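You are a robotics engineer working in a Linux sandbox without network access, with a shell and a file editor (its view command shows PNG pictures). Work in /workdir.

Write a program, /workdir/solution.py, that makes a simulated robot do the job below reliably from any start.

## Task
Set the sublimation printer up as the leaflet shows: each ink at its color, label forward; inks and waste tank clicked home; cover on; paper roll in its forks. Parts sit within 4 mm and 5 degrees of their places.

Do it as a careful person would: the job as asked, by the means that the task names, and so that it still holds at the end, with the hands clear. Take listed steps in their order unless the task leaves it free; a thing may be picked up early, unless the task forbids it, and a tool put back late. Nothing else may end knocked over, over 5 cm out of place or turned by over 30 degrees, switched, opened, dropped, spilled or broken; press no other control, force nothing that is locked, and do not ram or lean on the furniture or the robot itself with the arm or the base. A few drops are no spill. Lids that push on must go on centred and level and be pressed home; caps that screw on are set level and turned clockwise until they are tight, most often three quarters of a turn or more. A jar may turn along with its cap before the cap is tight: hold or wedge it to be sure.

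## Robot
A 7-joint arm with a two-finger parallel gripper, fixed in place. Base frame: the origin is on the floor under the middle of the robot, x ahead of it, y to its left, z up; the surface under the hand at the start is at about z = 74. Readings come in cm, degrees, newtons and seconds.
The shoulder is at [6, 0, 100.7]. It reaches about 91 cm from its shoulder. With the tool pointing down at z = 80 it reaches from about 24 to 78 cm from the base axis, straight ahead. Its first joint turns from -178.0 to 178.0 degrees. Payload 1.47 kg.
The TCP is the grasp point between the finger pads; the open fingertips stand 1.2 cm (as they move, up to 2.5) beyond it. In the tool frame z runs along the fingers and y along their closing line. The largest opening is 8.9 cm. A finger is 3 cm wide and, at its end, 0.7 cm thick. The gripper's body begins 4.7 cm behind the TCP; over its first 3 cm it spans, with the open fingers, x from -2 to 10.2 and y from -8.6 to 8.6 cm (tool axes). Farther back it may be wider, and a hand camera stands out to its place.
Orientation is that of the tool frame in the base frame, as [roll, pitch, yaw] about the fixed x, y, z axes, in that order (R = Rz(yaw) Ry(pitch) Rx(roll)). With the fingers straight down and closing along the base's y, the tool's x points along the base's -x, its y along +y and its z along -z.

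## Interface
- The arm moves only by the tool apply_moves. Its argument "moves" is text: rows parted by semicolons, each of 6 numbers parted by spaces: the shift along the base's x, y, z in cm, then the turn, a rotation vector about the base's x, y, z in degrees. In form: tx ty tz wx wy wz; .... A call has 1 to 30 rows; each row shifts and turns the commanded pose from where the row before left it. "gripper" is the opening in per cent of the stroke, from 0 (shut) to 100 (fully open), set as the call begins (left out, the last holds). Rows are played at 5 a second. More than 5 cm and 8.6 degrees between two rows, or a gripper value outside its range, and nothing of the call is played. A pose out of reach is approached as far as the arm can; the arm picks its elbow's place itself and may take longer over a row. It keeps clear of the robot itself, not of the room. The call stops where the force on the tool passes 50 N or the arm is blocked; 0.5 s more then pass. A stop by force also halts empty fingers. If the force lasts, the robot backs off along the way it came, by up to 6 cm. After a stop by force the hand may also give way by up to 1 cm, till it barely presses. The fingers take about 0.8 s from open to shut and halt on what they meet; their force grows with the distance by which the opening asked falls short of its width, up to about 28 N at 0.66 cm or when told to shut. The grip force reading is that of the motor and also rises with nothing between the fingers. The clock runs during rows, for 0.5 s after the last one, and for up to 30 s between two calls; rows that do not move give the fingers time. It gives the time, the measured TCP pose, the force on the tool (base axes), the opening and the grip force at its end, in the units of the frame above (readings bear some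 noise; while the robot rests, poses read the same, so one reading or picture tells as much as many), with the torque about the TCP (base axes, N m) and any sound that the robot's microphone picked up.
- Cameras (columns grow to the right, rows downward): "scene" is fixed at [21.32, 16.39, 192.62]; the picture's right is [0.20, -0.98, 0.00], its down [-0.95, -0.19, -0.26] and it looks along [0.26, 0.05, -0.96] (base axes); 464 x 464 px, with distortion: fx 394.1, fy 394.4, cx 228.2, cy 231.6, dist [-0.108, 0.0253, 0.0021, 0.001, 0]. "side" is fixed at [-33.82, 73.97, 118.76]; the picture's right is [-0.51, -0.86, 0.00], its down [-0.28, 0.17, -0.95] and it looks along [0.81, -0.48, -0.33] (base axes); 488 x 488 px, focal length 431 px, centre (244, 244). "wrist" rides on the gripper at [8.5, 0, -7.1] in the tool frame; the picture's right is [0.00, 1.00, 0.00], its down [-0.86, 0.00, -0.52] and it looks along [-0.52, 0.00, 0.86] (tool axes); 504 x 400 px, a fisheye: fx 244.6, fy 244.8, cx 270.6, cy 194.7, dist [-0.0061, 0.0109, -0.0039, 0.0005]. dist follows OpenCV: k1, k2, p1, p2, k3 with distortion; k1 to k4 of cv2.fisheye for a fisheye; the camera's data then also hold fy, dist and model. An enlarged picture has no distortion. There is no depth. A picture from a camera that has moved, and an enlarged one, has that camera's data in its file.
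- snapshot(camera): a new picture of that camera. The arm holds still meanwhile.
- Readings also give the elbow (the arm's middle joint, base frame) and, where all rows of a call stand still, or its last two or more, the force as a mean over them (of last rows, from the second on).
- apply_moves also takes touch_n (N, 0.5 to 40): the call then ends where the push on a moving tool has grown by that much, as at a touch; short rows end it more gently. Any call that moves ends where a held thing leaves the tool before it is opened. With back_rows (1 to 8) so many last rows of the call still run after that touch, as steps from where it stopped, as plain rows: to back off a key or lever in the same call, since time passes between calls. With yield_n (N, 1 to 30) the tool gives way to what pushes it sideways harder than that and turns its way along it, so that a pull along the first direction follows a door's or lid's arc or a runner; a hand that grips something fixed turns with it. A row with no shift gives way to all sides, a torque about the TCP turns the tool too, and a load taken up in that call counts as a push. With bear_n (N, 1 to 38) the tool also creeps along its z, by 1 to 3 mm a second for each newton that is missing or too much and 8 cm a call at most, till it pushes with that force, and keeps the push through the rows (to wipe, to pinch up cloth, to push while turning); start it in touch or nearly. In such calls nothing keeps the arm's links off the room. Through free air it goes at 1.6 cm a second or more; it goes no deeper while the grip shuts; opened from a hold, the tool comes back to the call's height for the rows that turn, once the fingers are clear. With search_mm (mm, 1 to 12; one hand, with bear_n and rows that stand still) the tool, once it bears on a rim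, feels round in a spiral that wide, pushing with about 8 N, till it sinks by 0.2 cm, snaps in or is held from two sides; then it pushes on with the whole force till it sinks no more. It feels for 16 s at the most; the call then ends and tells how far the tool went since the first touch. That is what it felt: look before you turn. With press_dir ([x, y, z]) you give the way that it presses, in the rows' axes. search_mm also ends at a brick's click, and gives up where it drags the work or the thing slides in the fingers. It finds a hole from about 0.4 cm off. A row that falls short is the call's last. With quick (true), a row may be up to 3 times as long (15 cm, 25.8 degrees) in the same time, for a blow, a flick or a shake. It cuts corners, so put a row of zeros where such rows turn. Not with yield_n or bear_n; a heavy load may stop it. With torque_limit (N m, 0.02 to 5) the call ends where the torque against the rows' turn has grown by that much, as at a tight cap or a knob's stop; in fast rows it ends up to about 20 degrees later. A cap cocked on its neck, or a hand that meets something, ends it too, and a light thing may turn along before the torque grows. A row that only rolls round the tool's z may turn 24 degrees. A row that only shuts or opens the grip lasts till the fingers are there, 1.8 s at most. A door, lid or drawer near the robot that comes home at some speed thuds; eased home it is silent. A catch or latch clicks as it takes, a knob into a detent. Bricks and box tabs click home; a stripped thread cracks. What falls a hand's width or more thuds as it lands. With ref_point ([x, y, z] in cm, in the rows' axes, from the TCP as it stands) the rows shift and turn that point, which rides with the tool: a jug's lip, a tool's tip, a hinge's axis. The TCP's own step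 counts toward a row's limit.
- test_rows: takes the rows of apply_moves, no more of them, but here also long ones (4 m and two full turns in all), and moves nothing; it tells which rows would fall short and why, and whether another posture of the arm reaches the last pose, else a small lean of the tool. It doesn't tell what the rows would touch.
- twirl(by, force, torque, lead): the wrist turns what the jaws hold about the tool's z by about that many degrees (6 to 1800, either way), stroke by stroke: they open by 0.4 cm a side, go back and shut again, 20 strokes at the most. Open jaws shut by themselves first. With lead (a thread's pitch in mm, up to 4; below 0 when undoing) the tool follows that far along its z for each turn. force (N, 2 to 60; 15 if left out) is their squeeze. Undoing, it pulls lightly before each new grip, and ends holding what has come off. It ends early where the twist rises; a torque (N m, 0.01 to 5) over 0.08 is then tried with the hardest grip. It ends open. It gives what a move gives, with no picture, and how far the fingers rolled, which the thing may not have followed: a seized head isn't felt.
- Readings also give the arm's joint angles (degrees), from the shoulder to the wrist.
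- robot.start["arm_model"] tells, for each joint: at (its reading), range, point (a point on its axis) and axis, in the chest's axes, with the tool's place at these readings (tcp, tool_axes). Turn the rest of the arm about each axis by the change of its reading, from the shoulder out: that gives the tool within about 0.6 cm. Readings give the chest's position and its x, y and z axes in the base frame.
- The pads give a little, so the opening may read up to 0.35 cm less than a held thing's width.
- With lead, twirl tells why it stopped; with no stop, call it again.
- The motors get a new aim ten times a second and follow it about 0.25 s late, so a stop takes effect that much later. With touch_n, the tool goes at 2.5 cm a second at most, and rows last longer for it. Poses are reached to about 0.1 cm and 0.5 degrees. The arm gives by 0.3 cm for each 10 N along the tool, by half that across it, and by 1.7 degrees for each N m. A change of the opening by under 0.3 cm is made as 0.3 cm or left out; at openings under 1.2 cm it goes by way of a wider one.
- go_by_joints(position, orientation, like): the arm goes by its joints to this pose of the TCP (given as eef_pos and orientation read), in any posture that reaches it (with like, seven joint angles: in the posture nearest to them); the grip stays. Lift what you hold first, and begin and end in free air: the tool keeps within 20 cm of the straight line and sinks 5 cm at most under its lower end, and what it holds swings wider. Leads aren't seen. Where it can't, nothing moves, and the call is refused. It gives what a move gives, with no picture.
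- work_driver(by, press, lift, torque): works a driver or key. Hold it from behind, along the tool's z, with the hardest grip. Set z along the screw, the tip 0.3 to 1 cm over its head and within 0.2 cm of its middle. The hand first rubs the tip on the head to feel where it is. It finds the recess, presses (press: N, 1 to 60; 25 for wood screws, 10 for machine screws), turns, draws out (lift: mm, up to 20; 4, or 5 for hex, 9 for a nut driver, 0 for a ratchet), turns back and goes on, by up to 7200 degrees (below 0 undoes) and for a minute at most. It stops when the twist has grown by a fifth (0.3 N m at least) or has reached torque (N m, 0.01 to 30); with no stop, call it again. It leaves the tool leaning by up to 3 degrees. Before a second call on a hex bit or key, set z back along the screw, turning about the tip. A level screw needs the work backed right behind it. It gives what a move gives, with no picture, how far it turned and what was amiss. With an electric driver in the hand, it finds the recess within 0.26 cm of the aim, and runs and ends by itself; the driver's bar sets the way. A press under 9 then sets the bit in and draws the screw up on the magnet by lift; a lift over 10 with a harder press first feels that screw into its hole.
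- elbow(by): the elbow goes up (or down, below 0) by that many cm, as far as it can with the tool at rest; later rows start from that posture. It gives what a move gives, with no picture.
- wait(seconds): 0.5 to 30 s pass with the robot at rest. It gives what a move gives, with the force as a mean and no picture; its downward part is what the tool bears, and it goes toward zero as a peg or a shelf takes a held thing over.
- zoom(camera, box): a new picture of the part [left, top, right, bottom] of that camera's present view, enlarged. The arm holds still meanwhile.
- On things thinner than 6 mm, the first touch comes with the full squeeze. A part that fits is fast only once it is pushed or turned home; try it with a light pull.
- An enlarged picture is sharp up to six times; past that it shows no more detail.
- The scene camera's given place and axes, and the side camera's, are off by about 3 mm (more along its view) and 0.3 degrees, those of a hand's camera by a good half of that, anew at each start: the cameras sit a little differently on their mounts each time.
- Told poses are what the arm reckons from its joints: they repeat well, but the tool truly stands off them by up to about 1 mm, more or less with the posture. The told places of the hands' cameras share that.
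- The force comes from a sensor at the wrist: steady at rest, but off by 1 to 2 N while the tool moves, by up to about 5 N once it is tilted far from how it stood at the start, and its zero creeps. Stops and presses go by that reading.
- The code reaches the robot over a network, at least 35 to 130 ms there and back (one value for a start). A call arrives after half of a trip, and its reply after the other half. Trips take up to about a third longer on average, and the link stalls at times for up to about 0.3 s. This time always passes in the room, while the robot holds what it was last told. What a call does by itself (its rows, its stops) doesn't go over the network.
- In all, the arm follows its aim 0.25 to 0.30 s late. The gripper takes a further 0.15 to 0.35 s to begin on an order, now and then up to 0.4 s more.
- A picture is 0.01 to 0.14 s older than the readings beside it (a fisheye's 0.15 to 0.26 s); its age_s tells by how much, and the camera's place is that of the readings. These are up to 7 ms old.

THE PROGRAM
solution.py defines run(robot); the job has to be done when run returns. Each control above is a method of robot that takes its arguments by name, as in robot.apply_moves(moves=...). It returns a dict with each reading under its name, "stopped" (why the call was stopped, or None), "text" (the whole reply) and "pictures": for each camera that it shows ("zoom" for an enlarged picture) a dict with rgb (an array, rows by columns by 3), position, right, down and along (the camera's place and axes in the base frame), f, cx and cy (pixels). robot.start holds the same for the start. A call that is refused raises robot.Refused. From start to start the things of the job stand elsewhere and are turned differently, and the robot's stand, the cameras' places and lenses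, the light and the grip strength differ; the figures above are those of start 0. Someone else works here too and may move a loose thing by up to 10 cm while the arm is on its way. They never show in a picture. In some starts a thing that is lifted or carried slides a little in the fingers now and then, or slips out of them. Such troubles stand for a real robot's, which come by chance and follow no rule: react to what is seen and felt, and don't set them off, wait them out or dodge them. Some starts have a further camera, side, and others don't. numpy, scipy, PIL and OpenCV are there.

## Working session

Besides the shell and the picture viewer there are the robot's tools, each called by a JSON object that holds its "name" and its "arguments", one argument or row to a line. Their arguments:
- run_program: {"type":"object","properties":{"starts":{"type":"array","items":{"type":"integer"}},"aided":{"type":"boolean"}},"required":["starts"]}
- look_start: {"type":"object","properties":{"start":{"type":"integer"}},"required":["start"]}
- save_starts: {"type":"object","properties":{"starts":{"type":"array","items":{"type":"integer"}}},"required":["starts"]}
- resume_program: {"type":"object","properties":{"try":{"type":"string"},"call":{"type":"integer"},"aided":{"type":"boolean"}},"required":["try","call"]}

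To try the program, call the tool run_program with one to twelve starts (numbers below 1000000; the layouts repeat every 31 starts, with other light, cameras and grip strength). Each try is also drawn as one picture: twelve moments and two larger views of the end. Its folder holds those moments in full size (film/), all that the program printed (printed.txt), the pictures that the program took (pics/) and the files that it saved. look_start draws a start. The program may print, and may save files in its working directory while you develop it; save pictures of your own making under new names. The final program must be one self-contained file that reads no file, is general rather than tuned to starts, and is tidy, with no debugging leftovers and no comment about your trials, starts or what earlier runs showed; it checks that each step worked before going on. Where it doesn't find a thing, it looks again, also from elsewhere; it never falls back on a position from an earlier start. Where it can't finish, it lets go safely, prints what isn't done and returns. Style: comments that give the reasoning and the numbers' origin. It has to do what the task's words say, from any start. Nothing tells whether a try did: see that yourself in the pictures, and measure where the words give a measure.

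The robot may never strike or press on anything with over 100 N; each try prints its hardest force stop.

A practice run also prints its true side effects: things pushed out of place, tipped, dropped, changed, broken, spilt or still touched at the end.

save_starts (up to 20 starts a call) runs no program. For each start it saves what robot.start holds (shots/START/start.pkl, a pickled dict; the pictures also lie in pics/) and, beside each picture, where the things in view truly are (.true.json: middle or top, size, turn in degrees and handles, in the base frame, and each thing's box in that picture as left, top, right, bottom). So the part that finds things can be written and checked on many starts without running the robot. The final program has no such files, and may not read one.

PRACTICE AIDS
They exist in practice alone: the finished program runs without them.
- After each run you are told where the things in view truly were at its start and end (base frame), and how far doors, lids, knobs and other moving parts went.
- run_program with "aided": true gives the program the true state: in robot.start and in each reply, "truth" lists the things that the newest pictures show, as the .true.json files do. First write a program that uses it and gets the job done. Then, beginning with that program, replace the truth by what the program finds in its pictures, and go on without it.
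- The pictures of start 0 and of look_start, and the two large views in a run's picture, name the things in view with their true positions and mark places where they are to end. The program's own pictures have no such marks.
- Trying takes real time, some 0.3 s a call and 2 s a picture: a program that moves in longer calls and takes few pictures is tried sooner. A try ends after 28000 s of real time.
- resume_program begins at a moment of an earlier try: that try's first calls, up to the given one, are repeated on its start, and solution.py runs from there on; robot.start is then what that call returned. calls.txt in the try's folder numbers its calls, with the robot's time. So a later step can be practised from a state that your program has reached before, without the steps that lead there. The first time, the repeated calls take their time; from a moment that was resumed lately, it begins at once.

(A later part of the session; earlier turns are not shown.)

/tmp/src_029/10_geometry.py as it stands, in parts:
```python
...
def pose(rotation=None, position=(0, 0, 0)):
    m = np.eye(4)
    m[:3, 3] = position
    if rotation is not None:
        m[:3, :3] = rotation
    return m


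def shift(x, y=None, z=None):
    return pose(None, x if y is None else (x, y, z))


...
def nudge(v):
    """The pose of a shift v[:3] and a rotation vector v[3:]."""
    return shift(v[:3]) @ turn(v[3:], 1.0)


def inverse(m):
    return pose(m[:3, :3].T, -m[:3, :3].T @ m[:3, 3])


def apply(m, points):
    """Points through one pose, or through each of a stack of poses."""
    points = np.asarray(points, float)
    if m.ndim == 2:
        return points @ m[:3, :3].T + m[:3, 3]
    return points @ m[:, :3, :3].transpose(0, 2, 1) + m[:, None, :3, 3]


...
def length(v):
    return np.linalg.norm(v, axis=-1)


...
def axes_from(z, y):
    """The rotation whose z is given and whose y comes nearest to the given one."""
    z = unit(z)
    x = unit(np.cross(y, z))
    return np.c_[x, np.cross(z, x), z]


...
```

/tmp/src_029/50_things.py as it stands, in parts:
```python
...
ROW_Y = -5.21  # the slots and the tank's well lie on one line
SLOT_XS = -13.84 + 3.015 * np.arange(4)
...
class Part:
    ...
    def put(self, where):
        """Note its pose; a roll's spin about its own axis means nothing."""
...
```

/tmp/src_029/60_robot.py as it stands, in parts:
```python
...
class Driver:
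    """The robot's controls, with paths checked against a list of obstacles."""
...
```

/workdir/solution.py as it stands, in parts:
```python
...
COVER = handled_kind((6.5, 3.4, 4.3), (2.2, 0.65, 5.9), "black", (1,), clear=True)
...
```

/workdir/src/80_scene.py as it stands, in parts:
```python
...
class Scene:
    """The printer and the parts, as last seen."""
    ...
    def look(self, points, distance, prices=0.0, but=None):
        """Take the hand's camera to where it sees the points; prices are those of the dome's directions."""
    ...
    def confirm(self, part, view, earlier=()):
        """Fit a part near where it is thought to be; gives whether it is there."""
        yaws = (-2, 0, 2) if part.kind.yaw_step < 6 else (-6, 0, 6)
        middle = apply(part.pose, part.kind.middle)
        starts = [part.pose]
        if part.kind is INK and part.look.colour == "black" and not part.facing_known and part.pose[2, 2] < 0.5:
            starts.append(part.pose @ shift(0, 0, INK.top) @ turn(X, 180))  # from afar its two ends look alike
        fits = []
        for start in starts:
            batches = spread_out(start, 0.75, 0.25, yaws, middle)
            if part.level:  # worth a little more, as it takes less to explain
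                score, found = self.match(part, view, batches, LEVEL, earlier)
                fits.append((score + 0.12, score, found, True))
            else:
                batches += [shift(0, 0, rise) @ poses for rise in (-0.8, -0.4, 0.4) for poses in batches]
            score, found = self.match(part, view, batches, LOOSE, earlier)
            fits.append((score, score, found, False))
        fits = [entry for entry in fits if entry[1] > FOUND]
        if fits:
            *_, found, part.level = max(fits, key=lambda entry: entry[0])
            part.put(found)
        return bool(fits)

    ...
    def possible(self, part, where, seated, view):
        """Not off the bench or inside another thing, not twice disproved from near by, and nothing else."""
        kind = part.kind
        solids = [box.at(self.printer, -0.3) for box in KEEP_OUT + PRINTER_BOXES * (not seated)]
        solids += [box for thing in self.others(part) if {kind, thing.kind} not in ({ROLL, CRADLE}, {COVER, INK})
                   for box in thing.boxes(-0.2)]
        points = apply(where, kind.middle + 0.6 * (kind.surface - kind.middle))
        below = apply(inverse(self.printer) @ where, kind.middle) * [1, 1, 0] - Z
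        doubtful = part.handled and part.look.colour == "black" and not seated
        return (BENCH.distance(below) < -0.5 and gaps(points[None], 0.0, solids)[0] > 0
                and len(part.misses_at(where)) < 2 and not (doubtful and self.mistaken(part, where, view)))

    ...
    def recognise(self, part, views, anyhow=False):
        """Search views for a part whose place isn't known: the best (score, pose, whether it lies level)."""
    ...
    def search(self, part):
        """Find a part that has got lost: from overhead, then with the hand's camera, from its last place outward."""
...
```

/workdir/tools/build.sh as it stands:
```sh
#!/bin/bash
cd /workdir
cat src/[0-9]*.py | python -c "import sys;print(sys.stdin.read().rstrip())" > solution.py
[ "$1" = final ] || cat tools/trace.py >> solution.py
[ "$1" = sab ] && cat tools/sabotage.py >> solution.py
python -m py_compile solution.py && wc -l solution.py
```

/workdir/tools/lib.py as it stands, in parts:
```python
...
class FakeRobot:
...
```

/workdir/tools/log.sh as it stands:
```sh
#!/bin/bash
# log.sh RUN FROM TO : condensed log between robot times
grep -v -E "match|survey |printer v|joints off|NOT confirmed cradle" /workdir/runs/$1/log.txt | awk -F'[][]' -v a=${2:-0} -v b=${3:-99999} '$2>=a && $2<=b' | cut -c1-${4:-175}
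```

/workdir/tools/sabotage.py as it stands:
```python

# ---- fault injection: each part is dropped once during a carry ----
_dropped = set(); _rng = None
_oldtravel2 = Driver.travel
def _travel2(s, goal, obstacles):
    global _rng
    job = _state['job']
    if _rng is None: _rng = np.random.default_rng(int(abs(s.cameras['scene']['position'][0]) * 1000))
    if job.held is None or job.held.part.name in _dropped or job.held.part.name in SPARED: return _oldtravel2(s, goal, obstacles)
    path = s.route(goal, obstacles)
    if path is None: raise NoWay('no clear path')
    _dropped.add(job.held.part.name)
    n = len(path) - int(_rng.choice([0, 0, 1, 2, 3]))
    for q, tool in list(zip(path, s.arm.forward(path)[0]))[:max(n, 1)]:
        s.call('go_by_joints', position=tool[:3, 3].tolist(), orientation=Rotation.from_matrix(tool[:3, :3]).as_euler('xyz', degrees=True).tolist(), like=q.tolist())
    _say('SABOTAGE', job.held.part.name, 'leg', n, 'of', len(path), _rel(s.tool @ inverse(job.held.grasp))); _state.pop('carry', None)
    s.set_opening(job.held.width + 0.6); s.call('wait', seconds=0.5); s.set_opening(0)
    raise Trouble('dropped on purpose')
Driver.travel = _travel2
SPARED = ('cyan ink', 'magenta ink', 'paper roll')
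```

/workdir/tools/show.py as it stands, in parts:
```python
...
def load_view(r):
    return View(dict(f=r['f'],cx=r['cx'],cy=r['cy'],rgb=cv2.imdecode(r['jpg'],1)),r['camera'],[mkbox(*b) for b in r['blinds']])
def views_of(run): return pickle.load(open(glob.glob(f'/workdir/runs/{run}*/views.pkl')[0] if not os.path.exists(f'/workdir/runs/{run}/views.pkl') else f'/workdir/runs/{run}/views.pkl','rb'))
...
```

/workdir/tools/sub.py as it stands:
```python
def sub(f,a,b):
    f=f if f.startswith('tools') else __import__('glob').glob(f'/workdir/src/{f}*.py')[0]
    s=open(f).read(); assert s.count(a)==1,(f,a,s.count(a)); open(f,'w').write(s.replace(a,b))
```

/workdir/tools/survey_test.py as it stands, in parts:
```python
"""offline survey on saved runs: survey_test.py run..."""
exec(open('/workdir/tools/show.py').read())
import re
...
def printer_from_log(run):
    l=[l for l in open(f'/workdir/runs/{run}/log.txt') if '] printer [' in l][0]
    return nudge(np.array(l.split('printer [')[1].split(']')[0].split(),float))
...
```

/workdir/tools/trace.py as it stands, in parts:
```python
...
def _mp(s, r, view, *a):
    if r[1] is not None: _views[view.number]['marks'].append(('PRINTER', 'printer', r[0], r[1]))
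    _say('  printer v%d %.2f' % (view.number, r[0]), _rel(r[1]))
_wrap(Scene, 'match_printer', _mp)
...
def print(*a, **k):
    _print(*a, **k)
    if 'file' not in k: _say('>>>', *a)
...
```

```bash
cd /workdir && cat > tools/lost_test.py <<'E'
"""replay the survey after each loss: lost_test.py run..."""
exec(open('/workdir/tools/show.py').read())
import re
np.set_printoptions(precision=1,suppress=True,linewidth=200)
def parse(txt):
    if 'None' in txt: return None
    v=np.array(txt.split('[')[1].split(']')[0].split(),float)
    if abs(length(v[3:])-1)<0.02 and abs(v[5])<0.3 and v[2]>0.5 and (abs(v[2]-1.1)<.4 or abs(v[2]-11.8)<.5): return pose(axes_from(v[3:],np.cross(Z,v[3:])),v[:3])
    return pose(Rotation.from_euler('xyz',v[3:],degrees=True).as_matrix(),v[:3])
for run in sys.argv[1:]:
    L=open(f'/workdir/runs/{run}/log.txt').read().split('\n')
    try: V=views_of(run); l=[l for l in L if '] printer [' in l][0]; P=nudge(np.array(l.split('printer [')[1].split(']')[0].split(),float))
    except Exception as e: print(run,'skip',e); continue
    s=int(run.split('start')[1])
    def survey(i):
        k=[int(re.search(r'printer v(\d+)',l).group(1)) for l in L[i:i+40] if 'printer v' in l][0]
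        j=[n for n in range(i,len(L)) if '  survey ' in L[n]][0]
        return [load_view(r) for r in V[k+1:k+7]],{re.search(r'survey (.*?) (\[|None)',l).group(1):parse(l.split('survey')[1]) for l in L[j:j+8]},j
    S=[i for i,l in enumerate(L) if l.endswith('SURVEY')]
    first,poses0,_=survey(S[0])
    for i,l in enumerate(L):
        m=re.search(r'>>> (.*?): .*(left the tool|in the fingers|dropped on)',l)
        if not m or not [k for k in S if k>i]: continue
        name=m.group(1)
        try: views,poses,j=survey([k for k in S if k>i][0])
        except Exception as e: print(run,'skip',repr(e)); continue
        sc=Scene(Driver(FakeRobot(s%31))); sc.printer=P; sc.first_views,sc.last_views=first,views
        for n,p in enumerate(sc.parts+[sc.cradle]):
            if n<4: p.home=shift(SLOT_XS[n],ROW_Y,7.6)
            if poses0[p.name] is not None: sc.first_places.append(apply(P@poses0[p.name],p.kind.middle))
            p.put(None if poses[p.name] is None or p.name==name else P@poses[p.name])
            p.done=p.pose is not None and p.home is not None and length((poses[p.name]-p.home)[:3,3])<0.6
        p=[p for p in sc.parts if p.name==name][0]; p.handled=True; t=time.time()
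        score,found,level=sc.recognise(p,views)
        # what the next close look that led to a take or press said
        nxt=[n for n in range(j,len(L)) if re.search(f'(TAKE|PRESS) {name}',L[n])]
        tr=None
        if nxt:
            c=[x for x in L[j:nxt[0]] if f'match {name} v' in x][-4:]
            c=[x for x in c if x.split()[0]==c[-1].split()[0]]
            b=max(c,key=lambda x:float(re.search(r'(level|loose) (\S+)',x).group(2))); tr=parse(b[8:])
        mid=lambda Q:None if Q is None else apply(Q,p.kind.middle)
        f=None if found is None else mid(inverse(P)@found)
        ok='' if tr is None else 'OK' if f is not None and length(f-mid(tr))<1.5 else 'MISS'
        print(run,l.split()[0],name,'now %.2f'%score,f,'then',mid(poses[name]),'later',mid(tr),ok,'%.0fs'%(time.time()-t),flush=True)
E
R=$(grep -l "left the tool\|isn't in the fingers\|dropped on" runs/02*/log.txt runs/017*/log.txt | cut -d/ -f2); A=$(echo $R | tr ' ' '\n' | awk 'NR%2'); B=$(echo $R | tr ' ' '\n' | awk 'NR%2==0'); (OMP_NUM_THREADS=1 timeout 560 python tools/lost_test.py $A > /tmp/a.txt 2>&1 &  OMP_NUM_THREADS=1 timeout 560 python tools/lost_test.py $B > /tmp/b.txt 2>&1; wait); cat /tmp/a.txt /tmp/b.txt | sort | cut -c1-170
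```

```text
017_start15 [67] black ink now 0.89 [-29.2 -17.4   1.1] then [-29.2 -17.4   1.1] later [-29.2 -17.5   1.1] OK 8s
017_start26 [238] magenta ink now 0.88 [-33.  -16.9   1.1] then [-33.  -16.9   1.1] later [-33.  -16.6   1.1] OK 1s
017_start7 [341] magenta ink now 0.92 [-37.7  11.4   1.1] then [-37.7  11.4   1.1] later [-37.7  11.6   1.1] OK 1s
017_start7 [431] magenta ink now 0.87 [ 0.1  6.1 11.8] then [ 0.1  6.1 11.8] later [ 0.2  6.1 11.8] OK 5s
017_start7 [469] magenta ink now 0.91 [ 0.1  6.  11.8] then [ 0.1  6.  11.8] later [ 0.2  6.1 11.8] OK 5s
017_start7 [634] magenta ink now 0.86 [ 1.   4.  11.8] then [ 1.   4.  11.8] later [ 1.   4.  11.8] OK 5s
017_start8 [163] cyan ink now 0.72 [-11.   -7.8  13.9] then None later None  6s
017_start8 [345] magenta ink now 0.81 [-30.   -0.2   1.1] then [-30.   -0.2   1.1] later [-30.2  -0.3   1. ] OK 1s
020_start11 [175] cyan ink now 0.87 [-28.6 -12.6   1.1] then [-28.6 -12.6   1.1] later [-28.8 -12.7   1.1] OK 1s
020_start17 [449] yellow ink now 0.81 [-22.5   5.    1.1] then [-22.5   4.9   1.1] later [-22.9   4.8   1.1] OK 2s
020_start17 [701] cover now 0.81 [-27.3  16.4   2.1] then [-27.3  16.4   2.1] later [-27.5  16.5   2. ] OK 2s
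020_start17 [816] cover now 0.82 [-30.1   7.1   2.1] then [-30.1   7.1   2.1] later [-30.1   7.2   2. ] OK 2s
020_start20 [634] waste tank now 0.78 [23.4 -7.4  2. ] then [23.4 -7.4  2. ] later [23.4 -7.3  2. ] OK 2s
023_start14 [193] black ink now 0.88 [ 4.  -5.  11.8] then [20.6 -5.7  1.1] later [ 4.  -4.9 11.9] OK 29s
023_start14 [87] black ink now 0.87 [-25.3   9.1   1.1] then [-25.3   9.1   1.1] later [-25.4   9.    1.1] OK 7s
023_start16 [87] black ink now 0.86 [-24.9  -9.8   1.1] then [-24.9  -9.8   1.1] later [-24.8  -9.7   1.1] OK 8s
023_start25 [80] black ink now 0.83 [-40.8 -15.5   1.1] then [-40.8 -15.5   1.1] later [-41.  -15.6   1.1] OK 7s
024_start38 [644] waste tank now 0.69 [24.5 -9.   2. ] then [24.8 -9.3  2. ] later [24.8 -9.1  2. ] OK 1s
024_start58 [328] cyan ink now 0.84 [ 2.3 -5.3 11.8] then [ 2.3 -5.3 11.8] later [ 2.4 -5.4 11.8] OK 6s
024_start58 [644] waste tank now 0.91 [24.4 -2.7  2. ] then [24.4 -2.7  2. ] later [24.6 -2.8  2. ] OK 1s
024_start58 [94] black ink now 0.90 [-22.2  -2.6   1.1] then [-22.2  -2.6   1.1] later [-22.2  -2.7   1. ] OK 8s
024_start60 [606] waste tank now 0.87 [26.2  2.2  2. ] then [26.2  2.2  2. ] later [26.2  2.3  1.8] OK 1s
026_start57 [292] magenta ink now 0.84 [-25.9 -14.6   1.1] then [-25.9 -14.7   1.1] later [-26.  -14.4   1.1] OK 1s
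027_start75 [141] black ink now 0.86 [ 3.6 -4.8 11.8] then [ 3.6 -4.8 11.8] later [ 3.5 -4.7 11.8] OK 29s
027_start75 [628] cover now 0.93 [-24.5   9.3   2.2] then [-24.5   9.3   2.1] later [-24.4   9.1   1.9] OK 1s
028_start70 [198] cyan ink now 0.80 [-35.2 -11.2   1.1] then [-35.2 -11.2   1.1] later [-35.2 -11.3   1.1] OK 1s
028_start70 [572] cover now 0.96 [-27.3  12.5   2.2] then [-27.3  12.5   2.1] later [-27.4  12.4   2.1] OK 2s
028_start70 [76] black ink now 0.86 [-19.4 -18.6   1.1] then [-19.4 -18.6   1.1] later [-19.3 -18.5   1.1] OK 8s
028_start79 [1282] cover now 0.80 [-8.7 -4.7 14.2] then None later None  12s
028_start79 [129] black ink now 0.76 [-4.2 -4.9 12.3] then [ 0.5  5.9 11.8] later [ 0.4  6.2 11.8] MISS 29s
028_start79 [352] magenta ink now 0.95 [-32.6 -12.6   1.1] then [-32.6 -12.6   1.1] later [-32.7 -12.2   1.1] OK 1s
028_start79 [468] yellow ink now 0.96 [-28.    3.2   1.1] then [-28.    3.2   1.1] later [-28.4   3.3   1.2] OK 2s
028_start79 [522] yellow ink now 0.89 [-0.   6.3 11.8] then [-0.   6.3 11.8] later [-0.2  6.6 11.8] OK 4s
028_start79 [76] black ink now 0.74 [-4.2 -5.  11.9] then [ -6.7 -18.1   1.1] later [ -7.2 -18.7   1.2] MISS 29s
028_start80 [464] cover now 0.92 [-27.9  11.9   2.2] then [-27.9  11.9   2.1] later [-27.8  12.    2.1] OK 1s
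029_start1 [464] yellow ink now 0.88 [-4.6 -4.9 12.6] then [-4.6 -4.9 12.6] later [-5.  -4.8 12.9] OK 6s
029_start1 [89] black ink now 0.84 [-21.6  13.    1.1] then [-21.6  13.    1.1] later [-21.7  13.1   1.1] OK 8s
029_start10 [444] yellow ink now 0.58 [ -7.  -11.6  14. ] then None later None  7s
029_start10 [97] black ink now 0.91 [-41.2  -3.3   1.1] then [-41.2  -3.3   1.1] later [-41.   -3.3   1.2] OK 8s
029_start18 [100] black ink now 0.89 [ 3.4 -4.6 11.8] then [ 3.4 -4.6 11.8] later [ 3.5 -4.5 11.8] OK 28s
029_start18 [1300] cover now 0.55 [-9.8 -6.6 14.2] then [-12.1  -6.2  16.6] later [-2.9 -4.4 15.9] MISS 24s
029_start18 [268] cyan ink now 0.91 [ 3.6 -4.5 11.8] then [ 3.6 -4.5 11.8] later [ 3.6 -4.4 11.8] OK 6s
029_start18 [473] yellow ink now 0.91 [-10.1 -14.8   1.1] then None later [ -6.5 -14.8   3.9] MISS 1s
029_start2 [116] black ink now 0.87 [ 0.1  5.8 11.8] then [ 0.1  5.8 11.8] later [ 0.2  5.7 11.9] OK 30s
029_start2 [474] yellow ink now 0.56 [ -7.1 -10.9  13.9] then None later None  7s
```

```bash
cd /workdir && python - <<'E'
exec(open('/workdir/tools/sub.py').read())
sub('80','''part.look.colour == "black" and not seated''','''part.look.colour == "black"''')
E
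(OMP_NUM_THREADS=1 python tools/lost_test.py 028_start79 > /tmp/a.txt 2>&1 & OMP_NUM_THREADS=1 python tools/lost_test.py 029_start18 027_start75 > /tmp/b.txt 2>&1; wait); cat /tmp/a.txt /tmp/b.txt; awk -F'[][]' '$2>=76 && $2<=140' runs/028_start79/log.txt | grep "match black" | cut -c1-120 | head -40
```

```text
028_start79 [76] black ink now 0.84 [ -6.9 -19.    1.5] then [ -6.7 -18.1   1.1] later [ -7.2 -18.7   1.2] OK 90s
028_start79 [129] black ink now 0.82 [ 0.5  6.2 12.6] then [ 0.5  5.9 11.8] later [ 0.4  6.2 11.8] OK 90s
028_start79 [352] magenta ink now 0.95 [-32.6 -12.6   1.1] then [-32.6 -12.6   1.1] later [-32.7 -12.2   1.1] OK 1s
028_start79 [468] yellow ink now 0.96 [-28.    3.2   1.1] then [-28.    3.2   1.1] later [-28.4   3.3   1.2] OK 2s
028_start79 [522] yellow ink now 0.89 [-0.   6.3 11.8] then [-0.   6.3 11.8] later [-0.2  6.6 11.8] OK 4s
028_start79 [1282] cover now 0.00 None then None later None  22s
029_start18 [100] black ink now 0.89 [ 3.4 -4.6 11.8] then [ 3.4 -4.6 11.8] later [ 3.5 -4.5 11.8] OK 28s
029_start18 [268] cyan ink now 0.91 [ 3.6 -4.5 11.8] then [ 3.6 -4.5 11.8] later [ 3.6 -4.4 11.8] OK 5s
029_start18 [473] yellow ink now 0.91 [-10.1 -14.8   1.1] then None later [ -6.5 -14.8   3.9] MISS 1s
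029_start18 [1300] cover now 0.52 [-9.4 -5.3 15.9] then [-12.1  -6.2  16.6] later [-2.9 -4.4 15.9] MISS 24s
027_start75 [141] black ink now 0.86 [ 3.6 -4.8 11.8] then [ 3.6 -4.8 11.8] later [ 3.5 -4.7 11.8] OK 27s
027_start75 [628] cover now 0.93 [-24.5   9.3   2.2] then [-24.5   9.3   2.1] later [-24.4   9.1   1.9] OK 2s
[84]   match black ink v16 level 0.64 [ -7.41 -21.47   1.1    0.2    0.98   0.  ]
[84]   match black ink v16 level 0.66 [ -7.25 -21.52   1.1    0.17   0.99   0.  ]
[97]   match black ink v20 level 0.74 [ -7.81 -22.19   1.09   0.19   0.98   0.  ]
[97]   match black ink v20 loose 0.75 [ -7.75 -22.17   1.02   0.19   0.98   0.01]
[97]   match black ink v20 level 0.90 [ -6.46 -15.25   1.11  -0.19  -0.98  -0.  ]
[97]   match black ink v20 loose 0.96 [ -6.51 -15.26   1.17  -0.19  -0.98  -0.  ]
[111]   match black ink v21 level 0.83 [ -6.25 -15.2    0.98  -0.19  -0.98  -0.  ]
[111]   match black ink v21 loose 0.87 [ -6.23 -15.21   0.88  -0.2   -0.98   0.01]
[133]   match black ink v25 level 0.72 [ 3.95  6.1  11.8  -1.   -0.05  0.  ]
[133]   match black ink v25 level 0.55 [ 3.95  6.03 11.79 -1.   -0.01  0.  ]
[133]   match black ink v26 level 0.59 [ 0.84  8.9  11.8   0.02 -1.    0.  ]
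[133]   match black ink v26 level 0.60 [ 0.84  8.91 11.8   0.03 -1.    0.  ]
```

```bash
cd /workdir && python - <<'E'
exec(open('/workdir/tools/sub.py').read())
sub('80','''        doubtful = part.handled and part.look.colour == "black"
''','''        # The seated cover is exempt: its handle stands over the bay, which was always dark.
        doubtful = part.handled and part.look.colour == "black" and not (seated and kind is COVER)
''')
E
tools/build.sh && awk 'length>120' src/*.py; grep -c SABOT solution.py
```

```text
2059 solution.py
0
```

{"name": "run_program", "arguments": {
  "starts": [70,77,79,82,83,84]
}}

```text
start 70: the program ran to its end; ended at 812 s after 485 calls; force stops 0; side effects: none; picture: runs/030_start70/film.png
truly, at the start (base frame, cm): ink bay cover middle [46.8, 59.2, 76.9], turned -28.0 degrees; transfer paper roll middle [89.6, 7.2, 77.7], turned 63.0 degrees; waste ink tank middle [67.2, 1.4, 76.9], turned 59.0 degrees; black ink cartridge middle [29.2, 36.6, 75.1], turned -53.0 degrees; cyan ink cartridge middle [25.4, 49.1, 75.1], turned 161.0 degrees; magenta ink cartridge middle [37.1, 52.6, 75.1], turned 116.0 degrees; yellow ink cartridge middle [42.2, 23.1, 75.1], turned -2.0 degrees; sublimation printer middle [58.2, 31.3, 81.8], turned -45.0 degrees
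truly, at the end (base frame, cm): ink bay cover middle [48.0, 34.2, 87.7], turned -45.0 degrees; transfer paper roll middle [63.4, 36.4, 88.2], turned 135.0 degrees; waste ink tank middle [63.4, 18.8, 84.4], turned 135.0 degrees; black ink cartridge middle [44.8, 37.4, 85.0], turned -45.0 degrees; cyan ink cartridge middle [46.9, 35.3, 85.0], turned -45.0 degrees; magenta ink cartridge middle [49.0, 33.2, 85.0], turned -45.0 degrees; yellow ink cartridge middle [51.1, 31.0, 85.0], turned -45.0 degrees
cyan ink: stopped in row 4: the held thing left the tool; the commanded pose is now the measured one
yellow ink: it isn't in the fingers
The printer is set up.

start 77: the program ran to its end; ended at 726 s after 449 calls; force stops 0; side effects: none; picture: runs/030_start77/film.png
truly, at the start (base frame, cm): ink bay cover middle [38.6, 71.3, 76.9], turned -76.0 degrees; transfer paper roll middle [65.8, 17.2, 76.8], turned -148.0 degrees; waste ink tank middle [46.3, 9.9, 76.9], turned -132.0 degrees; black ink cartridge middle [11.7, 52.7, 75.1], turned 109.0 degrees; cyan ink cartridge middle [27.0, 30.7, 75.1], turned -97.0 degrees; magenta ink cartridge middle [21.2, 57.1, 75.1], turned -60.0 degrees; yellow ink cartridge middle [31.4, 54.4, 75.1], turned -105.0 degrees; sublimation printer middle [47.6, 34.9, 81.8], turned -45.0 degrees; roll cradle middle [72.0, 8.4, 75.1], turned -45.0 degrees
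truly, at the end (base frame, cm): ink bay cover middle [37.4, 37.8, 87.7], turned -45.0 degrees; transfer paper roll middle [52.8, 39.9, 88.2], turned -45.0 degrees; waste ink tank middle [52.7, 22.4, 84.4], turned -45.0 degrees; black ink cartridge middle [34.1, 40.9, 85.0], turned -45.0 degrees; cyan ink cartridge middle [36.3, 38.8, 85.1], turned -45.0 degrees; magenta ink cartridge middle [38.4, 36.7, 85.0], turned -44.0 degrees; yellow ink cartridge middle [40.5, 34.6, 85.0], turned -45.0 degrees
The printer is set up.

start 79: the program ran to its end; ended at 772 s after 483 calls; force stops 0; side effects: none; picture: runs/030_start79/film.png
truly, at the start (base frame, cm): ink bay cover middle [64.5, 23.6, 76.9], turned 113.0 degrees; transfer paper roll middle [48.4, -45.0, 77.7], turned 7.0 degrees; waste ink tank middle [50.2, -29.7, 76.9], turned 69.0 degrees; black ink cartridge middle [30.7, 12.0, 75.1], turned -10.0 degrees; cyan ink cartridge middle [46.7, 34.8, 75.1], turned 71.0 degrees; magenta ink cartridge middle [38.4, 31.7, 75.1], turned 83.0 degrees; yellow ink cartridge middle [51.9, 24.1, 75.1], turned -130.0 degrees; sublimation printer middle [48.3, -4.0, 81.8], turned -90.0 degrees
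truly, at the end (base frame, cm): ink bay cover middle [43.0, 5.2, 87.7], turned 90.0 degrees; transfer paper roll middle [55.5, -4.0, 88.2], turned 90.0 degrees; waste ink tank middle [43.1, -16.5, 84.4], turned 90.0 degrees; black ink cartridge middle [43.1, 9.8, 85.0], turned -90.0 degrees; cyan ink cartridge middle [43.1, 6.8, 85.0], turned -90.0 degrees; magenta ink cartridge middle [43.1, 3.8, 85.1], turned -91.0 degrees; yellow ink cartridge middle [43.1, 0.8, 85.0], turned -90.0 degrees
magenta ink: stopped in row 4: the held thing left the tool; the commanded pose is now the measured one
The printer is set up.

start 82: the program ran to its end; ended at 2768 s after 1815 calls; force stops 0; side effects: none; picture: runs/030_start82/film.png
truly, at the start (base frame, cm): ink bay cover middle [42.3, 48.0, 76.9], turned -101.0 degrees; transfer paper roll middle [89.7, 1.8, 77.7], turned 18.0 degrees; waste ink tank middle [66.4, -2.0, 76.9], turned 28.0 degrees; black ink cartridge middle [26.1, 45.3, 75.1], turned -125.0 degrees; cyan ink cartridge middle [46.2, 0.5, 75.1], turned 126.0 degrees; magenta ink cartridge middle [19.9, 34.8, 75.1], turned -87.0 degrees; yellow ink cartridge middle [30.4, 20.5, 75.1], turned -74.0 degrees; sublimation printer middle [54.7, 20.7, 81.8], turned -45.0 degrees
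truly, at the end (base frame, cm): ink bay cover middle [44.5, 23.7, 87.7], turned -45.0 degrees; transfer paper roll middle [59.8, 25.8, 88.2], turned -45.0 degrees; waste ink tank middle [59.8, 8.2, 84.4], turned -45.0 degrees; black ink cartridge middle [41.2, 26.8, 85.0], turned -45.0 degrees; cyan ink cartridge middle [43.3, 24.7, 85.0], turned -45.0 degrees; magenta ink cartridge middle [45.5, 22.6, 85.1], turned -45.0 degrees; yellow ink cartridge middle [47.6, 20.4, 85.0], turned -45.0 degrees
cyan ink: stopped in row 4: the held thing left the tool; the commanded pose is now the measured one
cyan ink: it isn't where it was
cyan ink: it isn't where it was
magenta ink: stopped in row 3: the held thing left the tool; the commanded pose is now the measured one
magenta ink: stopped in row 3: the held thing left the tool; the commanded pose is now the measured one
magenta ink: stopped in row 3: the held thing left the tool; the commanded pose is now the measured one
yellow ink: stopped in row 6: the held thing left the tool; the commanded pose is now the measured one
yellow ink: stopped in row 3: the held thing left the tool; the commanded pose is now the measured one
yellow ink: the held thing left the tool; the commanded pose is now the measured one
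cyan ink: it isn't where it was
yellow ink: the held thing left the tool; the commanded pose is now the measured one
yellow ink: it has been moved
The printer is set up.

start 83: the program ran to its end; ended at 667 s after 432 calls; force stops 0; side effects: none; picture: runs/030_start83/film.png
truly, at the start (base frame, cm): ink bay cover middle [29.5, 64.4, 76.9], turned 37.0 degrees; transfer paper roll middle [65.9, 8.1, 77.7], turned 53.0 degrees; waste ink tank middle [74.3, 26.8, 76.9], turned 137.0 degrees; black ink cartridge middle [15.7, 48.2, 75.1], turned -33.0 degrees; cyan ink cartridge middle [17.3, 66.6, 75.1], turned 130.0 degrees; magenta ink cartridge middle [5.2, 53.4, 75.1], turned 78.0 degrees; yellow ink cartridge middle [23.9, 31.8, 75.1], turned -122.0 degrees
truly, at the end (base frame, cm): ink bay cover middle [33.9, 41.3, 87.7], turned -45.0 degrees; transfer paper roll middle [49.2, 43.5, 88.2], turned 135.0 degrees; waste ink tank middle [49.2, 25.9, 84.4], turned 135.0 degrees; black ink cartridge middle [30.6, 44.5, 85.0], turned -45.0 degrees; cyan ink cartridge middle [32.7, 42.4, 85.0], turned -45.0 degrees; magenta ink cartridge middle [34.9, 40.2, 85.0], turned -46.0 degrees; yellow ink cartridge middle [37.0, 38.1, 85.0], turned -45.0 degrees
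magenta ink: it isn't in the fingers
The printer is set up.

start 84: the program ran to its end; ended at 746 s after 457 calls; force stops 0; side effects: none; picture: runs/030_start84/film.png
truly, at the start (base frame, cm): ink bay cover middle [63.5, 33.6, 76.9], turned -92.0 degrees; transfer paper roll middle [54.5, -31.4, 77.7], turned 17.0 degrees; waste ink tank middle [75.9, -13.5, 76.9], turned -53.0 degrees; black ink cartridge middle [73.1, 40.1, 75.1], turned 74.0 degrees; cyan ink cartridge middle [52.3, 41.8, 75.1], turned -19.0 degrees; magenta ink cartridge middle [45.9, 31.6, 75.1], turned -147.0 degrees; yellow ink cartridge middle [43.2, 42.5, 75.1], turned 73.0 degrees
truly, at the end (base frame, cm): ink bay cover middle [53.1, 15.3, 87.7], turned -90.0 degrees; transfer paper roll middle [65.5, 6.0, 88.2], turned 90.0 degrees; waste ink tank middle [53.1, -6.5, 84.4], turned -90.0 degrees; black ink cartridge middle [53.1, 19.8, 85.0], turned -90.0 degrees; cyan ink cartridge middle [53.1, 16.8, 85.0], turned -91.0 degrees; magenta ink cartridge middle [53.1, 13.8, 85.0], turned -90.0 degrees; yellow ink cartridge middle [53.1, 10.8, 85.0], turned -90.0 degrees
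black ink: it isn't in the fingers
The printer is set up.
```

```bash
cd /workdir && tools/log.sh 030_start82 100 2300 150 | grep -v -E "apply_moves z|label|RECOVER|offset" | head -190
```

```text
[103]     carried (-32, -3, 11) (-26, -3, 19) (-20, -4, 19) (-14, -4, 19) (-8, -4, 19) (-2, -4, 19) (3, -5, 19) (3, -4, 16)
[104]   in hand v13 [0. 0. 0. 0. 0. 0.] w 4.99
[112] ADVANCE black ink
[116] TAKE black ink
[116] PLAN black ink 22 cost 2.9 w 5.0 lean 45/45 drop 1.9 home [  -9.   16.    7.  107.   42.   77. -124.] [ 12.  13.   4. 113.  38.  82.  46.]
[145] SET_DOWN 
[155]     carried (2, -5, 19) (-2, -5, 19) (-5, -5, 22) (-9, -5, 22) (-12, -5, 22) (-12, -5, 19)
[156]   in hand v16 [0. 0. 0. 0. 0. 0.] w 4.99
[165] ADVANCE black ink
[171] PRESS black ink
[191] ADVANCE cyan ink
[198] TAKE cyan ink
[198] PLAN cyan ink 23 cost 3.2 w 5.0 lean 45/45 drop 1.9 home [ -28.   28.   13.  107.   21.   83. -150.] [  9.  13.   4. 106.  36.  89.  48.]
[228] >>> cyan ink: stopped in row 4: the held thing left the tool; the commanded pose is now the measured one
[231] SURVEY
[234] ADVANCE cyan ink
[245] TAKE cyan ink
[245] PLAN cyan ink 25 cost 3.0 w 5.0 lean 45/45 drop 1.9 home [ -27.    7.    3.  138.   55.   59. -139.] [  9.  13.   4. 106.  36.  89.  48.]
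[267] SET_DOWN 
[277]     carried (10, -22, 14) (7, -20, 17) (4, -17, 19) (1, -14, 21) (-3, -11, 23) (-6, -8, 25) (-9, -5, 27) (-9, -5, 23)
[278]   in hand v29 [-1.3   0.01  1.4  -0.21 -0.21  0.2 ] w 4.99
[280]     carried (-7, -5, 24)
[304]     SEARCH [0.54, -0.49, -0.68] None
[308]     SEARCH [0.66, -0.39, -0.77] stopped in row 3: it sank and bears again, or is held from two sides; the commanded pose is now the measured one
[311] ADVANCE cyan ink
[315]   NOT confirmed cyan ink
[315] >>> cyan ink: it isn't where it was
[317] SURVEY
[322] ADVANCE cyan ink
[337]   NOT confirmed cyan ink
[337] >>> cyan ink: it isn't where it was
[338] SURVEY
[341] ADVANCE magenta ink
[355] TAKE magenta ink
[355] PLAN magenta ink 371 cost 10.4 w 5.0 lean 15/15 drop 0.0 [ 3.5 -8.  11.8 -0.   1.   0. ] [ 70.   4.   1. 133.  -7.  57. -17.] [ 19.  21.   2.  9
[379] SET_DOWN 
[391]     carried (-35, -14, 18) (-29, -13, 19) (-24, -12, 20) (-18, -10, 21) (-13, -9, 22) (-8, -7, 23) (-2, -6, 23) (3, -4, 24) (3, -4, 16)
[392]   in hand v48 [ 0.17  0.03  0.7   0.11 -1.    0.19] w 4.99
[394]     carried (3, -4, 17)
[402] ADVANCE magenta ink
[406] TAKE magenta ink
[406] PLAN magenta ink 515 cost 9.9 w 5.0 lean 0/0 drop 0.0 [ 3.5 -8.  11.8 -0.   1.   0. ] [ 15.   8.   2. 111.  -0.  62. -27.] [ 15.  10.   2. 115. 
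[430] SET_DOWN 
[431]     carried (3, -5, 16)
[432]   in hand v51 [0. 0. 0. 0. 0. 0.] w 4.99
[438] ADVANCE magenta ink
[443] TAKE magenta ink
[443] PLAN magenta ink 498 cost 9.9 w 5.0 lean 0/0 drop 0.0 [ 3.5 -8.  11.8 -0.   1.   0. ] [ 15.   7.   2. 112.  -0.  61. -27.] [ 15.  10.   2. 115. 
[464] SET_DOWN 
[466]     carried (4, -5, 16)
[466]   in hand v54 [-0.    0.03  0.33 -0.09 -1.08  0.02] w 4.99
[473] ADVANCE magenta ink
[477] TAKE magenta ink
[477] PLAN magenta ink 481 cost 9.9 w 5.0 lean 0/0 drop 0.0 [ 3.5 -8.  11.8 -0.   1.   0. ] [ 15.   7.   2. 111.  -0.  61. -27.] [ 15.  10.   2. 115. 
[500] SET_DOWN 
[501]     carried (4, -4, 16)
[502]   in hand v57 [0. 0. 0. 0. 0. 0.] w 4.99
[510] ADVANCE magenta ink
[514] TAKE magenta ink
[514] PLAN magenta ink 497 cost 9.9 w 5.0 lean 0/0 drop 0.0 [ 3.5 -8.  11.8 -0.   1.   0. ] [ 15.   7.   2. 111.  -0.  61. -27.] [ 15.  10.   2. 115. 
[536] SET_DOWN 
[537]     carried (3, -4, 16)
[538]   in hand v60 [0. 0. 0. 0. 0. 0.] w 4.99
[547] ADVANCE magenta ink
[553] TAKE magenta ink
[553] PLAN magenta ink 495 cost 9.9 w 5.0 lean 0/0 drop 0.0 [ 3.5 -8.  11.8 -0.   1.   0. ] [ 15.   7.   2. 111.  -0.  61. -27.] [ 15.  10.   2. 115. 
[576] SET_DOWN 
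[577]     carried (3, -5, 16)
[578]   in hand v63 [0. 0. 0. 0. 0. 0.] w 4.99
[586] ADVANCE magenta ink
[590] TAKE magenta ink
[590] PLAN magenta ink 493 cost 9.9 w 5.0 lean 0/0 drop 0.0 [ 3.5 -8.  11.8 -0.   1.   0. ] [ 15.   7.   2. 111.  -0.  61. -26.] [ 15.  10.   2. 115. 
[612] SET_DOWN 
[613]     carried (4, -4, 16)
[614]   in hand v66 [0. 0. 0. 0. 0. 0.] w 4.99
[622] ADVANCE magenta ink
[627] TAKE magenta ink
[627] PLAN magenta ink 497 cost 9.9 w 5.0 lean 0/0 drop 0.0 [ 3.5 -8.  11.8 -0.   1.   0. ] [ 15.   7.   2. 111.  -0.  61. -27.] [ 15.  10.   2. 115. 
[650] SET_DOWN 
[650]     carried (3, -5, 16)
[652]   in hand v69 [0. 0. 0. 0. 0. 0.] w 4.99
[660] ADVANCE magenta ink
[664] TAKE magenta ink
[664] PLAN magenta ink 483 cost 9.9 w 5.0 lean 0/0 drop 0.0 [ 3.5 -8.  11.8 -0.   1.   0. ] [ 15.   7.   2. 111.  -0.  61. -27.] [ 15.  10.   2. 115. 
[687] SET_DOWN 
[688]     carried (4, -4, 16)
[689]   in hand v72 [0. 0. 0. 0. 0. 0.] w 4.99
[697] ADVANCE magenta ink
[704] TAKE magenta ink
[704] PLAN magenta ink 498 cost 9.9 w 5.0 lean 0/0 drop 0.0 [ 3.5 -8.  11.8 -0.   1.   0. ] [ 15.   7.   2. 111.  -0.  61. -27.] [ 15.  10.   2. 115. 
[726] SET_DOWN 
[727]     carried (4, -4, 16)
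[728]   in hand v75 [0. 0. 0. 0. 0. 0.] w 4.99
[736] ADVANCE magenta ink
[740] TAKE magenta ink
[740] PLAN magenta ink 482 cost 9.9 w 5.0 lean 0/0 drop 0.0 [ 3.5 -8.  11.8 -0.   1.   0. ] [ 15.   7.   2. 111.  -0.  61. -27.] [ 15.  10.   2. 115. 
[763] SET_DOWN 
[764]     carried (4, -5, 16)
[765]   in hand v78 [0. 0. 0. 0. 0. 0.] w 4.99
[773] ADVANCE magenta ink
[777] TAKE magenta ink
[777] PLAN magenta ink 494 cost 9.9 w 5.0 lean 0/0 drop 0.0 [ 3.5 -8.  11.8 -0.   1.   0. ] [ 15.   7.   2. 112.  -0.  61. -26.] [ 15.  10.   2. 115. 
[799] SET_DOWN 
[800]     carried (3, -4, 16)
[801]   in hand v81 [0. 0. 0. 0. 0. 0.] w 4.99
[808] ADVANCE magenta ink
[813] TAKE magenta ink
[813] PLAN magenta ink 493 cost 9.9 w 5.0 lean 0/0 drop 0.0 [ 3.5 -8.  11.8 -0.   1.   0. ] [ 15.   7.   2. 111.  -0.  61. -26.] [ 15.  10.   2. 115. 
[835] SET_DOWN 
[836]     carried (4, -4, 16)
[837]   in hand v84 [-0.    0.04  0.42 -0.1  -1.28  0.1 ] w 4.99
[838]     carried (3, -5, 17)
[845] ADVANCE magenta ink
[850] TAKE magenta ink
[850] PLAN magenta ink 496 cost 9.9 w 5.0 lean 0/0 drop 0.0 [ 3.5 -8.  11.8 -0.   1.   0. ] [ 15.   7.   2. 112.  -0.  61. -27.] [ 15.  10.   2. 115. 
[872] >>> magenta ink: stopped in row 3: the held thing left the tool; the commanded pose is now the measured one
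[874] SURVEY
[876] ADVANCE magenta ink
[889] TAKE magenta ink
[889] PLAN magenta ink 473 cost 9.9 w 5.0 lean 0/0 drop 0.0 [ 3.5 -8.  11.8 -0.   1.   0. ] [ 15.   7.   2. 112.  -0.  61. -28.] [ 15.  10.   2. 115. 
[912] SET_DOWN 
[913]     carried (3, -5, 16)
[914]   in hand v96 [ 0.1   0.06  0.41 -0.17 -0.89  0.14] w 4.99
[915]     carried (3, -5, 17)
[922] ADVANCE magenta ink
[927] TAKE magenta ink
[927] PLAN magenta ink 520 cost 9.9 w 5.0 lean 0/0 drop 0.0 [ 3.5 -8.  11.8 -0.   1.   0. ] [ 15.   7.   2. 112.  -0.  61. -27.] [ 15.  10.   2. 115. 
[948] SET_DOWN 
[949]     carried (4, -4, 16)
[950]   in hand v99 [0. 0. 0. 0. 0. 0.] w 4.99
[958] ADVANCE magenta ink
[966] TAKE magenta ink
[966] PLAN magenta ink 497 cost 9.9 w 5.0 lean 0/0 drop 0.0 [ 3.5 -8.  11.8 -0.   1.   0. ] [ 15.   7.   2. 111.  -0.  61. -27.] [ 15.  10.   2. 115. 
[989] SET_DOWN 
[990]     carried (3, -5, 16)
[991]   in hand v102 [0. 0. 0. 0. 0. 0.] w 4.99
[1000] ADVANCE magenta ink
[1007] TAKE magenta ink
[1007] PLAN magenta ink 506 cost 9.9 w 5.0 lean 0/0 drop 0.0 [ 3.5 -8.  11.8 -0.   1.   0. ] [ 15.   7.   2. 111.  -0.  61. -27.] [ 15.  10.   2. 115.
[1029] SET_DOWN 
[1030]     carried (3, -5, 16)
[1031]   in hand v105 [0. 0. 0. 0. 0. 0.] w 4.99
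[1039] ADVANCE magenta ink
[1043] TAKE magenta ink
[1043] PLAN magenta ink 501 cost 9.9 w 5.0 lean 0/0 drop 0.0 [ 3.5 -8.  11.8 -0.   1.   0. ] [ 15.   7.   2. 111.  -0.  61. -27.] [ 15.  10.   2. 115.
[1067] SET_DOWN 
[1068]     carried (3, -5, 16)
[1069]   in hand v108 [0. 0. 0. 0. 0. 0.] w 4.99
[1077] ADVANCE magenta ink
[1081] TAKE magenta ink
[1081] PLAN magenta ink 473 cost 9.9 w 5.0 lean 0/0 drop 0.0 [ 3.5 -8.  11.8 -0.   1.   0. ] [ 15.   7.   2. 111.  -0.  61. -27.] [ 15.  10.   2. 115.
[1104] SET_DOWN 
[1105]     carried (3, -5, 16)
[1106]   in hand v111 [0. 0. 0. 0. 0. 0.] w 4.99
[1114] ADVANCE magenta ink
[1122] TAKE magenta ink
[1122] PLAN magenta ink 504 cost 9.9 w 5.0 lean 0/0 drop 0.0 [ 3.5 -8.  11.8 -0.   1.   0. ] [ 15.   7.   2. 111.  -0.  61. -27.] [ 15.  10.   2. 115.
[1143] >>> magenta ink: stopped in row 3: the held thing left the tool; the commanded pose is now the measured one
[1146] SURVEY
[1148] ADVANCE magenta ink
[1161] TAKE magenta ink
[1161] PLAN magenta ink 526 cost 9.9 w 5.0 lean 0/0 drop 0.0 [ 3.5 -8.  11.8 -0.   1.   0. ] [ 15.   7.   2. 112.  -0.  61. -26.] [ 15.  10.   2. 115.
[1184] SET_DOWN 
[1185]     carried (3, -4, 16)
[1186]   in hand v123 [0. 0. 0. 0. 0. 0.] w 4.99
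[1194] ADVANCE magenta ink
[1199] TAKE magenta ink
[1199] PLAN magenta ink 484 cost 9.9 w 5.0 lean 0/0 drop 0.0 [ 3.5 -8.  11.8 -0.   1.   0. ] [ 15.   7.   2. 111.  -1.  61. -27.] [ 15.  10.   2. 115.
[1222] SET_DOWN 
[1223]     carried (4, -4, 16)
[1224]   in hand v126 [0. 0. 0. 0. 0. 0.] w 4.99
[1232] ADVANCE magenta ink
[1236] TAKE magenta ink
[1236] PLAN magenta ink 497 cost 9.9 w 5.0 lean 0/0 drop 0.0 [ 3.5 -8.  11.8 -0.   1.   0. ] [ 15.   7.   2. 111.  -0.  61. -27.] [ 15.  10.   2. 115.
[1258] SET_DOWN 
[1259]     carried (3, -5, 16)
[1260]   in hand v129 [0. 0. 0. 0. 0. 0.] w 4.99
[1269] ADVANCE magenta ink
[1273] TAKE magenta ink
[1273] PLAN magenta ink 489 cost 9.9 w 5.0 lean 0/0 drop 0.0 [ 3.5 -8.  11.8 -0.   1.   0. ] [ 15.   7.   2. 111.  -1.  61. -27.] [ 15.  10.   2. 115.
[1296] SET_DOWN 
[1296]     carried (4, -5, 16)
[1298]   in hand v132 [0. 0. 0. 0. 0. 0.] w 4.99
[1304] ADVANCE magenta ink
[1309] TAKE magenta ink
[1309] PLAN magenta ink 483 cost 9.9 w 5.0 lean 0/0 drop 0.0 [ 3.5 -8.  11.8 -0.   1.   0. ] [ 15.   7.   2. 111.  -0.  61. -27.] [ 15.  10.   2. 115.
[1331] SET_DOWN 
[1332]     carried (3, -4, 16)
[1333]   in hand v135 [0. 0. 0. 0. 0. 0.] w 4.99
[1340] ADVANCE magenta ink
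```

```bash
cd /workdir && awk -F'[][]' '$2>=267 && $2<=345' runs/030_start82/log.txt | grep -v -E "survey (bl|ma|ye|co|wa|pa|cr)|match (bl|ma|ye|co|wa|pa|cr)" | cut -c1-150; python tools/show.py 030_start82 29 30 34 38 48 49; grep -E ">>>|PRESS|PLAN cyan" runs/030_start82/log.txt | cut -c1-140
```

```text
[267] SET_DOWN 
[274]     joints off [ -3.85   3.38   2.53 119.53  41.23  83.76 -12.06] [-13.4   3.4  12.3 119.8  41.   83.4 -12. ]
[277]     carried (10, -22, 14) (7, -20, 17) (4, -17, 19) (1, -14, 21) (-3, -11, 23) (-6, -8, 25) (-9, -5, 27) (-9, -5, 23)
[278]   in hand v29 [-1.3   0.01  1.4  -0.21 -0.21  0.2 ] w 4.99
[280]     carried (-7, -5, 24)
[286]     apply_moves z 90.79 F [ 0.5 -2.1 -0.7] w 4.99  stopped in row 9: the force on the tool 
[304]     SEARCH [0.54, -0.49, -0.68] None
[308]     apply_moves z 89.29 F [ 0.9 -2.2 -0.5] w 4.99  stopped in row 3: it sank and bears agai
[308]     SEARCH [0.66, -0.39, -0.77] stopped in row 3: it sank and bears again, or is held from two sides; the commanded pose is now the measured one
[311] ADVANCE cyan ink
[315]   NOT confirmed cyan ink
[315] >>> cyan ink: it isn't where it was
[315] RECOVER 
[317] SURVEY
[322]   printer v31 0.91 [-0.26  0.77 -0.05  0.   -0.02 -0.04]
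[322]   NOT confirmed cradle
[322]   match cyan ink v32 level 0.57 [ -2.35 -10.94  13.2   90.02   0.03 -89.63]
[322]   match cyan ink v32 level 0.42 [ -1.81 -10.17  13.2   90.03   0.01 -82.58]
[322]   match cyan ink v32 level 0.56 [-15.52 -11.57  13.95  89.91  -0.14  93.56]
[322]   match cyan ink v32 level 0.49 [-15.54 -11.08  13.95  89.91  -0.17  89.65]
[322]   match cyan ink v34 level 0.53 [-11.53  -7.12  13.2   89.96  -0.25  90.48]
[322]   match cyan ink v34 level 0.57 [-11.12  -7.12  13.2   89.95  -0.43  90.35]
[322]   match cyan ink v34 level 0.78 [-11.78  -5.27  12.55   1.     0.     0.  ]
[322]   match cyan ink v34 level 0.78 [-11.78  -5.29  12.56   1.     0.     0.  ]
[322]   match cyan ink v34 loose 0.78 [-10.83  -5.88  15.3    1.    -0.03   0.02]
[322]   match cyan ink v34 loose 0.77 [-10.87  -5.97  15.21   1.    -0.01   0.02]
[322]   match cyan ink v34 loose 0.47 [-5.07 -5.81  8.42 -0.08  0.2   0.7 ]
[322]   match cyan ink v34 loose 0.49 [-5.18 -6.16  8.5  -2.48  2.85  8.72]
[322]   match cyan ink v35 level 0.53 [  -4.17   -6.5    10.7    -0.11    0.08 -168.86]
[322]   match cyan ink v35 level 0.50 [  -4.3    -6.53   10.7    -0.13    0.09 -175.06]
[322]   match cyan ink v35 level 0.67 [-11.78  -5.25  12.55   1.    -0.     0.  ]
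[322]   match cyan ink v35 level 0.67 [-11.78  -5.24  12.55   1.    -0.01   0.  ]
[322]   match cyan ink v35 loose 0.74 [-10.66  -6.24  15.88   1.     0.     0.02]
[322]   match cyan ink v35 loose 0.74 [-10.6   -6.28  16.05   1.    -0.     0.02]
[322]   match cyan ink v35 loose 0.43 [-5.1  -5.83  8.26 -0.67 -0.06  1.58]
[322]   match cyan ink v35 loose 0.44 [-4.93 -5.96  8.26 -1.6   0.03  8.57]
[322]   survey cyan ink [-10.83  -5.88  15.3    1.    -0.03   0.02]
[322] ADVANCE cyan ink
[337]   match cyan ink v38 loose 0.31 [-11.33  -5.58  14.13   1.    -0.02  -0.03]
[337]   NOT confirmed cyan ink
[337] >>> cyan ink: it isn't where it was
[337] RECOVER 
[338] SURVEY
[341]   printer v39 0.91 [-0.26  0.76 -0.04  0.01 -0.02 -0.04]
[341]   NOT confirmed cradle
[341]   match cyan ink v40 level 0.55 [ -2.35 -10.94  13.2   90.02   0.04 -89.67]
[341]   match cyan ink v40 level 0.45 [ -1.83 -10.12  13.2   90.03   0.01 -82.03]
[341]   match cyan ink v40 level 0.54 [-15.51 -11.57  13.95  89.91  -0.12  93.67]
[341]   match cyan ink v40 level 0.48 [-15.48 -11.67  13.95  89.87  -0.14  99.6 ]
[341]   match cyan ink v42 level 0.50 [-11.55  -7.12  13.19  89.97  -0.26  90.26]
[341]   match cyan ink v42 level 0.44 [-11.54  -6.77  13.19  89.97  -0.28  85.02]
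[341]   match cyan ink v42 level 0.78 [-11.78  -5.27  12.55   1.    -0.     0.  ]
[341]   match cyan ink v42 level 0.78 [-11.78  -5.28  12.56   1.     0.     0.  ]
[341]   match cyan ink v42 loose 0.79 [-10.86  -5.88  15.23   1.    -0.03   0.02]
[341]   match cyan ink v42 loose 0.81 [-10.9   -5.9   15.1    1.    -0.02   0.02]
[341]   match cyan ink v42 loose 0.47 [-4.8  -5.8   8.9   1.14 -1.22  1.28]
[341]   match cyan ink v42 loose 0.46 [-4.45 -5.45  8.74  3.5  -1.63 -8.77]
[341]   match cyan ink v43 level 0.48 [  -4.18   -6.55   10.7    -0.06    0.02 -168.28]
[341]   match cyan ink v43 level 0.47 [ -4.34  -6.71  10.7   -0.11   0.06 178.33]
[341]   match cyan ink v43 level 0.66 [-11.78  -5.26  12.55   1.    -0.     0.  ]
[341]   match cyan ink v43 level 0.66 [-11.78  -5.26  12.55   1.    -0.     0.  ]
[341]   match cyan ink v43 loose 0.72 [-10.67  -6.23  15.87   1.    -0.     0.02]
[341]   match cyan ink v43 loose 0.73 [-10.62  -6.26  16.01   1.    -0.     0.02]
[341]   match cyan ink v43 loose 0.42 [-4.72 -5.88  9.34  1.37 -0.5   0.51]
[341]   match cyan ink v43 loose 0.42 [-4.72 -6.11  9.3   0.14  0.84 11.01]
[341]   survey cyan ink [-10.9   -5.9   15.1    1.    -0.02   0.02]
[341] ADVANCE magenta ink
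[171] PRESS black ink
[198] PLAN cyan ink 23 cost 3.2 w 5.0 lean 45/45 drop 1.9 home [ -28.   28.   13.  107.   21.   83. -150.] [  9.  13.   4. 106.  36.  89.  4
[228] >>> cyan ink: stopped in row 4: the held thing left the tool; the commanded pose is now the measured one
[245] PLAN cyan ink 25 cost 3.0 w 5.0 lean 45/45 drop 1.9 home [ -27.    7.    3.  138.   55.   59. -139.] [  9.  13.   4. 106.  36.  89.  4
[315] >>> cyan ink: it isn't where it was
[337] >>> cyan ink: it isn't where it was
[872] >>> magenta ink: stopped in row 3: the held thing left the tool; the commanded pose is now the measured one
[1143] >>> magenta ink: stopped in row 3: the held thing left the tool; the commanded pose is now the measured one
[1962] >>> magenta ink: stopped in row 3: the held thing left the tool; the commanded pose is now the measured one
[2007] >>> yellow ink: stopped in row 6: the held thing left the tool; the commanded pose is now the measured one
[2174] >>> yellow ink: stopped in row 3: the held thing left the tool; the commanded pose is now the measured one
[2254] >>> yellow ink: the held thing left the tool; the commanded pose is now the measured one
[2273] >>> cyan ink: it isn't where it was
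[2292] PLAN cyan ink 6 cost 3.8 w 5.0 lean 30/60 drop 2.3 home [   9.   10.    5.  108.   25.   79. -129.] [ 63.   5.  -0. 121. -56.  85. -5
[2341] PRESS cyan ink
[2414] PRESS magenta ink
[2463] >>> yellow ink: the held thing left the tool; the commanded pose is now the measured one
[2492] >>> yellow ink: it has been moved
[2550] PRESS yellow ink
[2684] PRESS waste tank
[2768] >>> The printer is set up.
```

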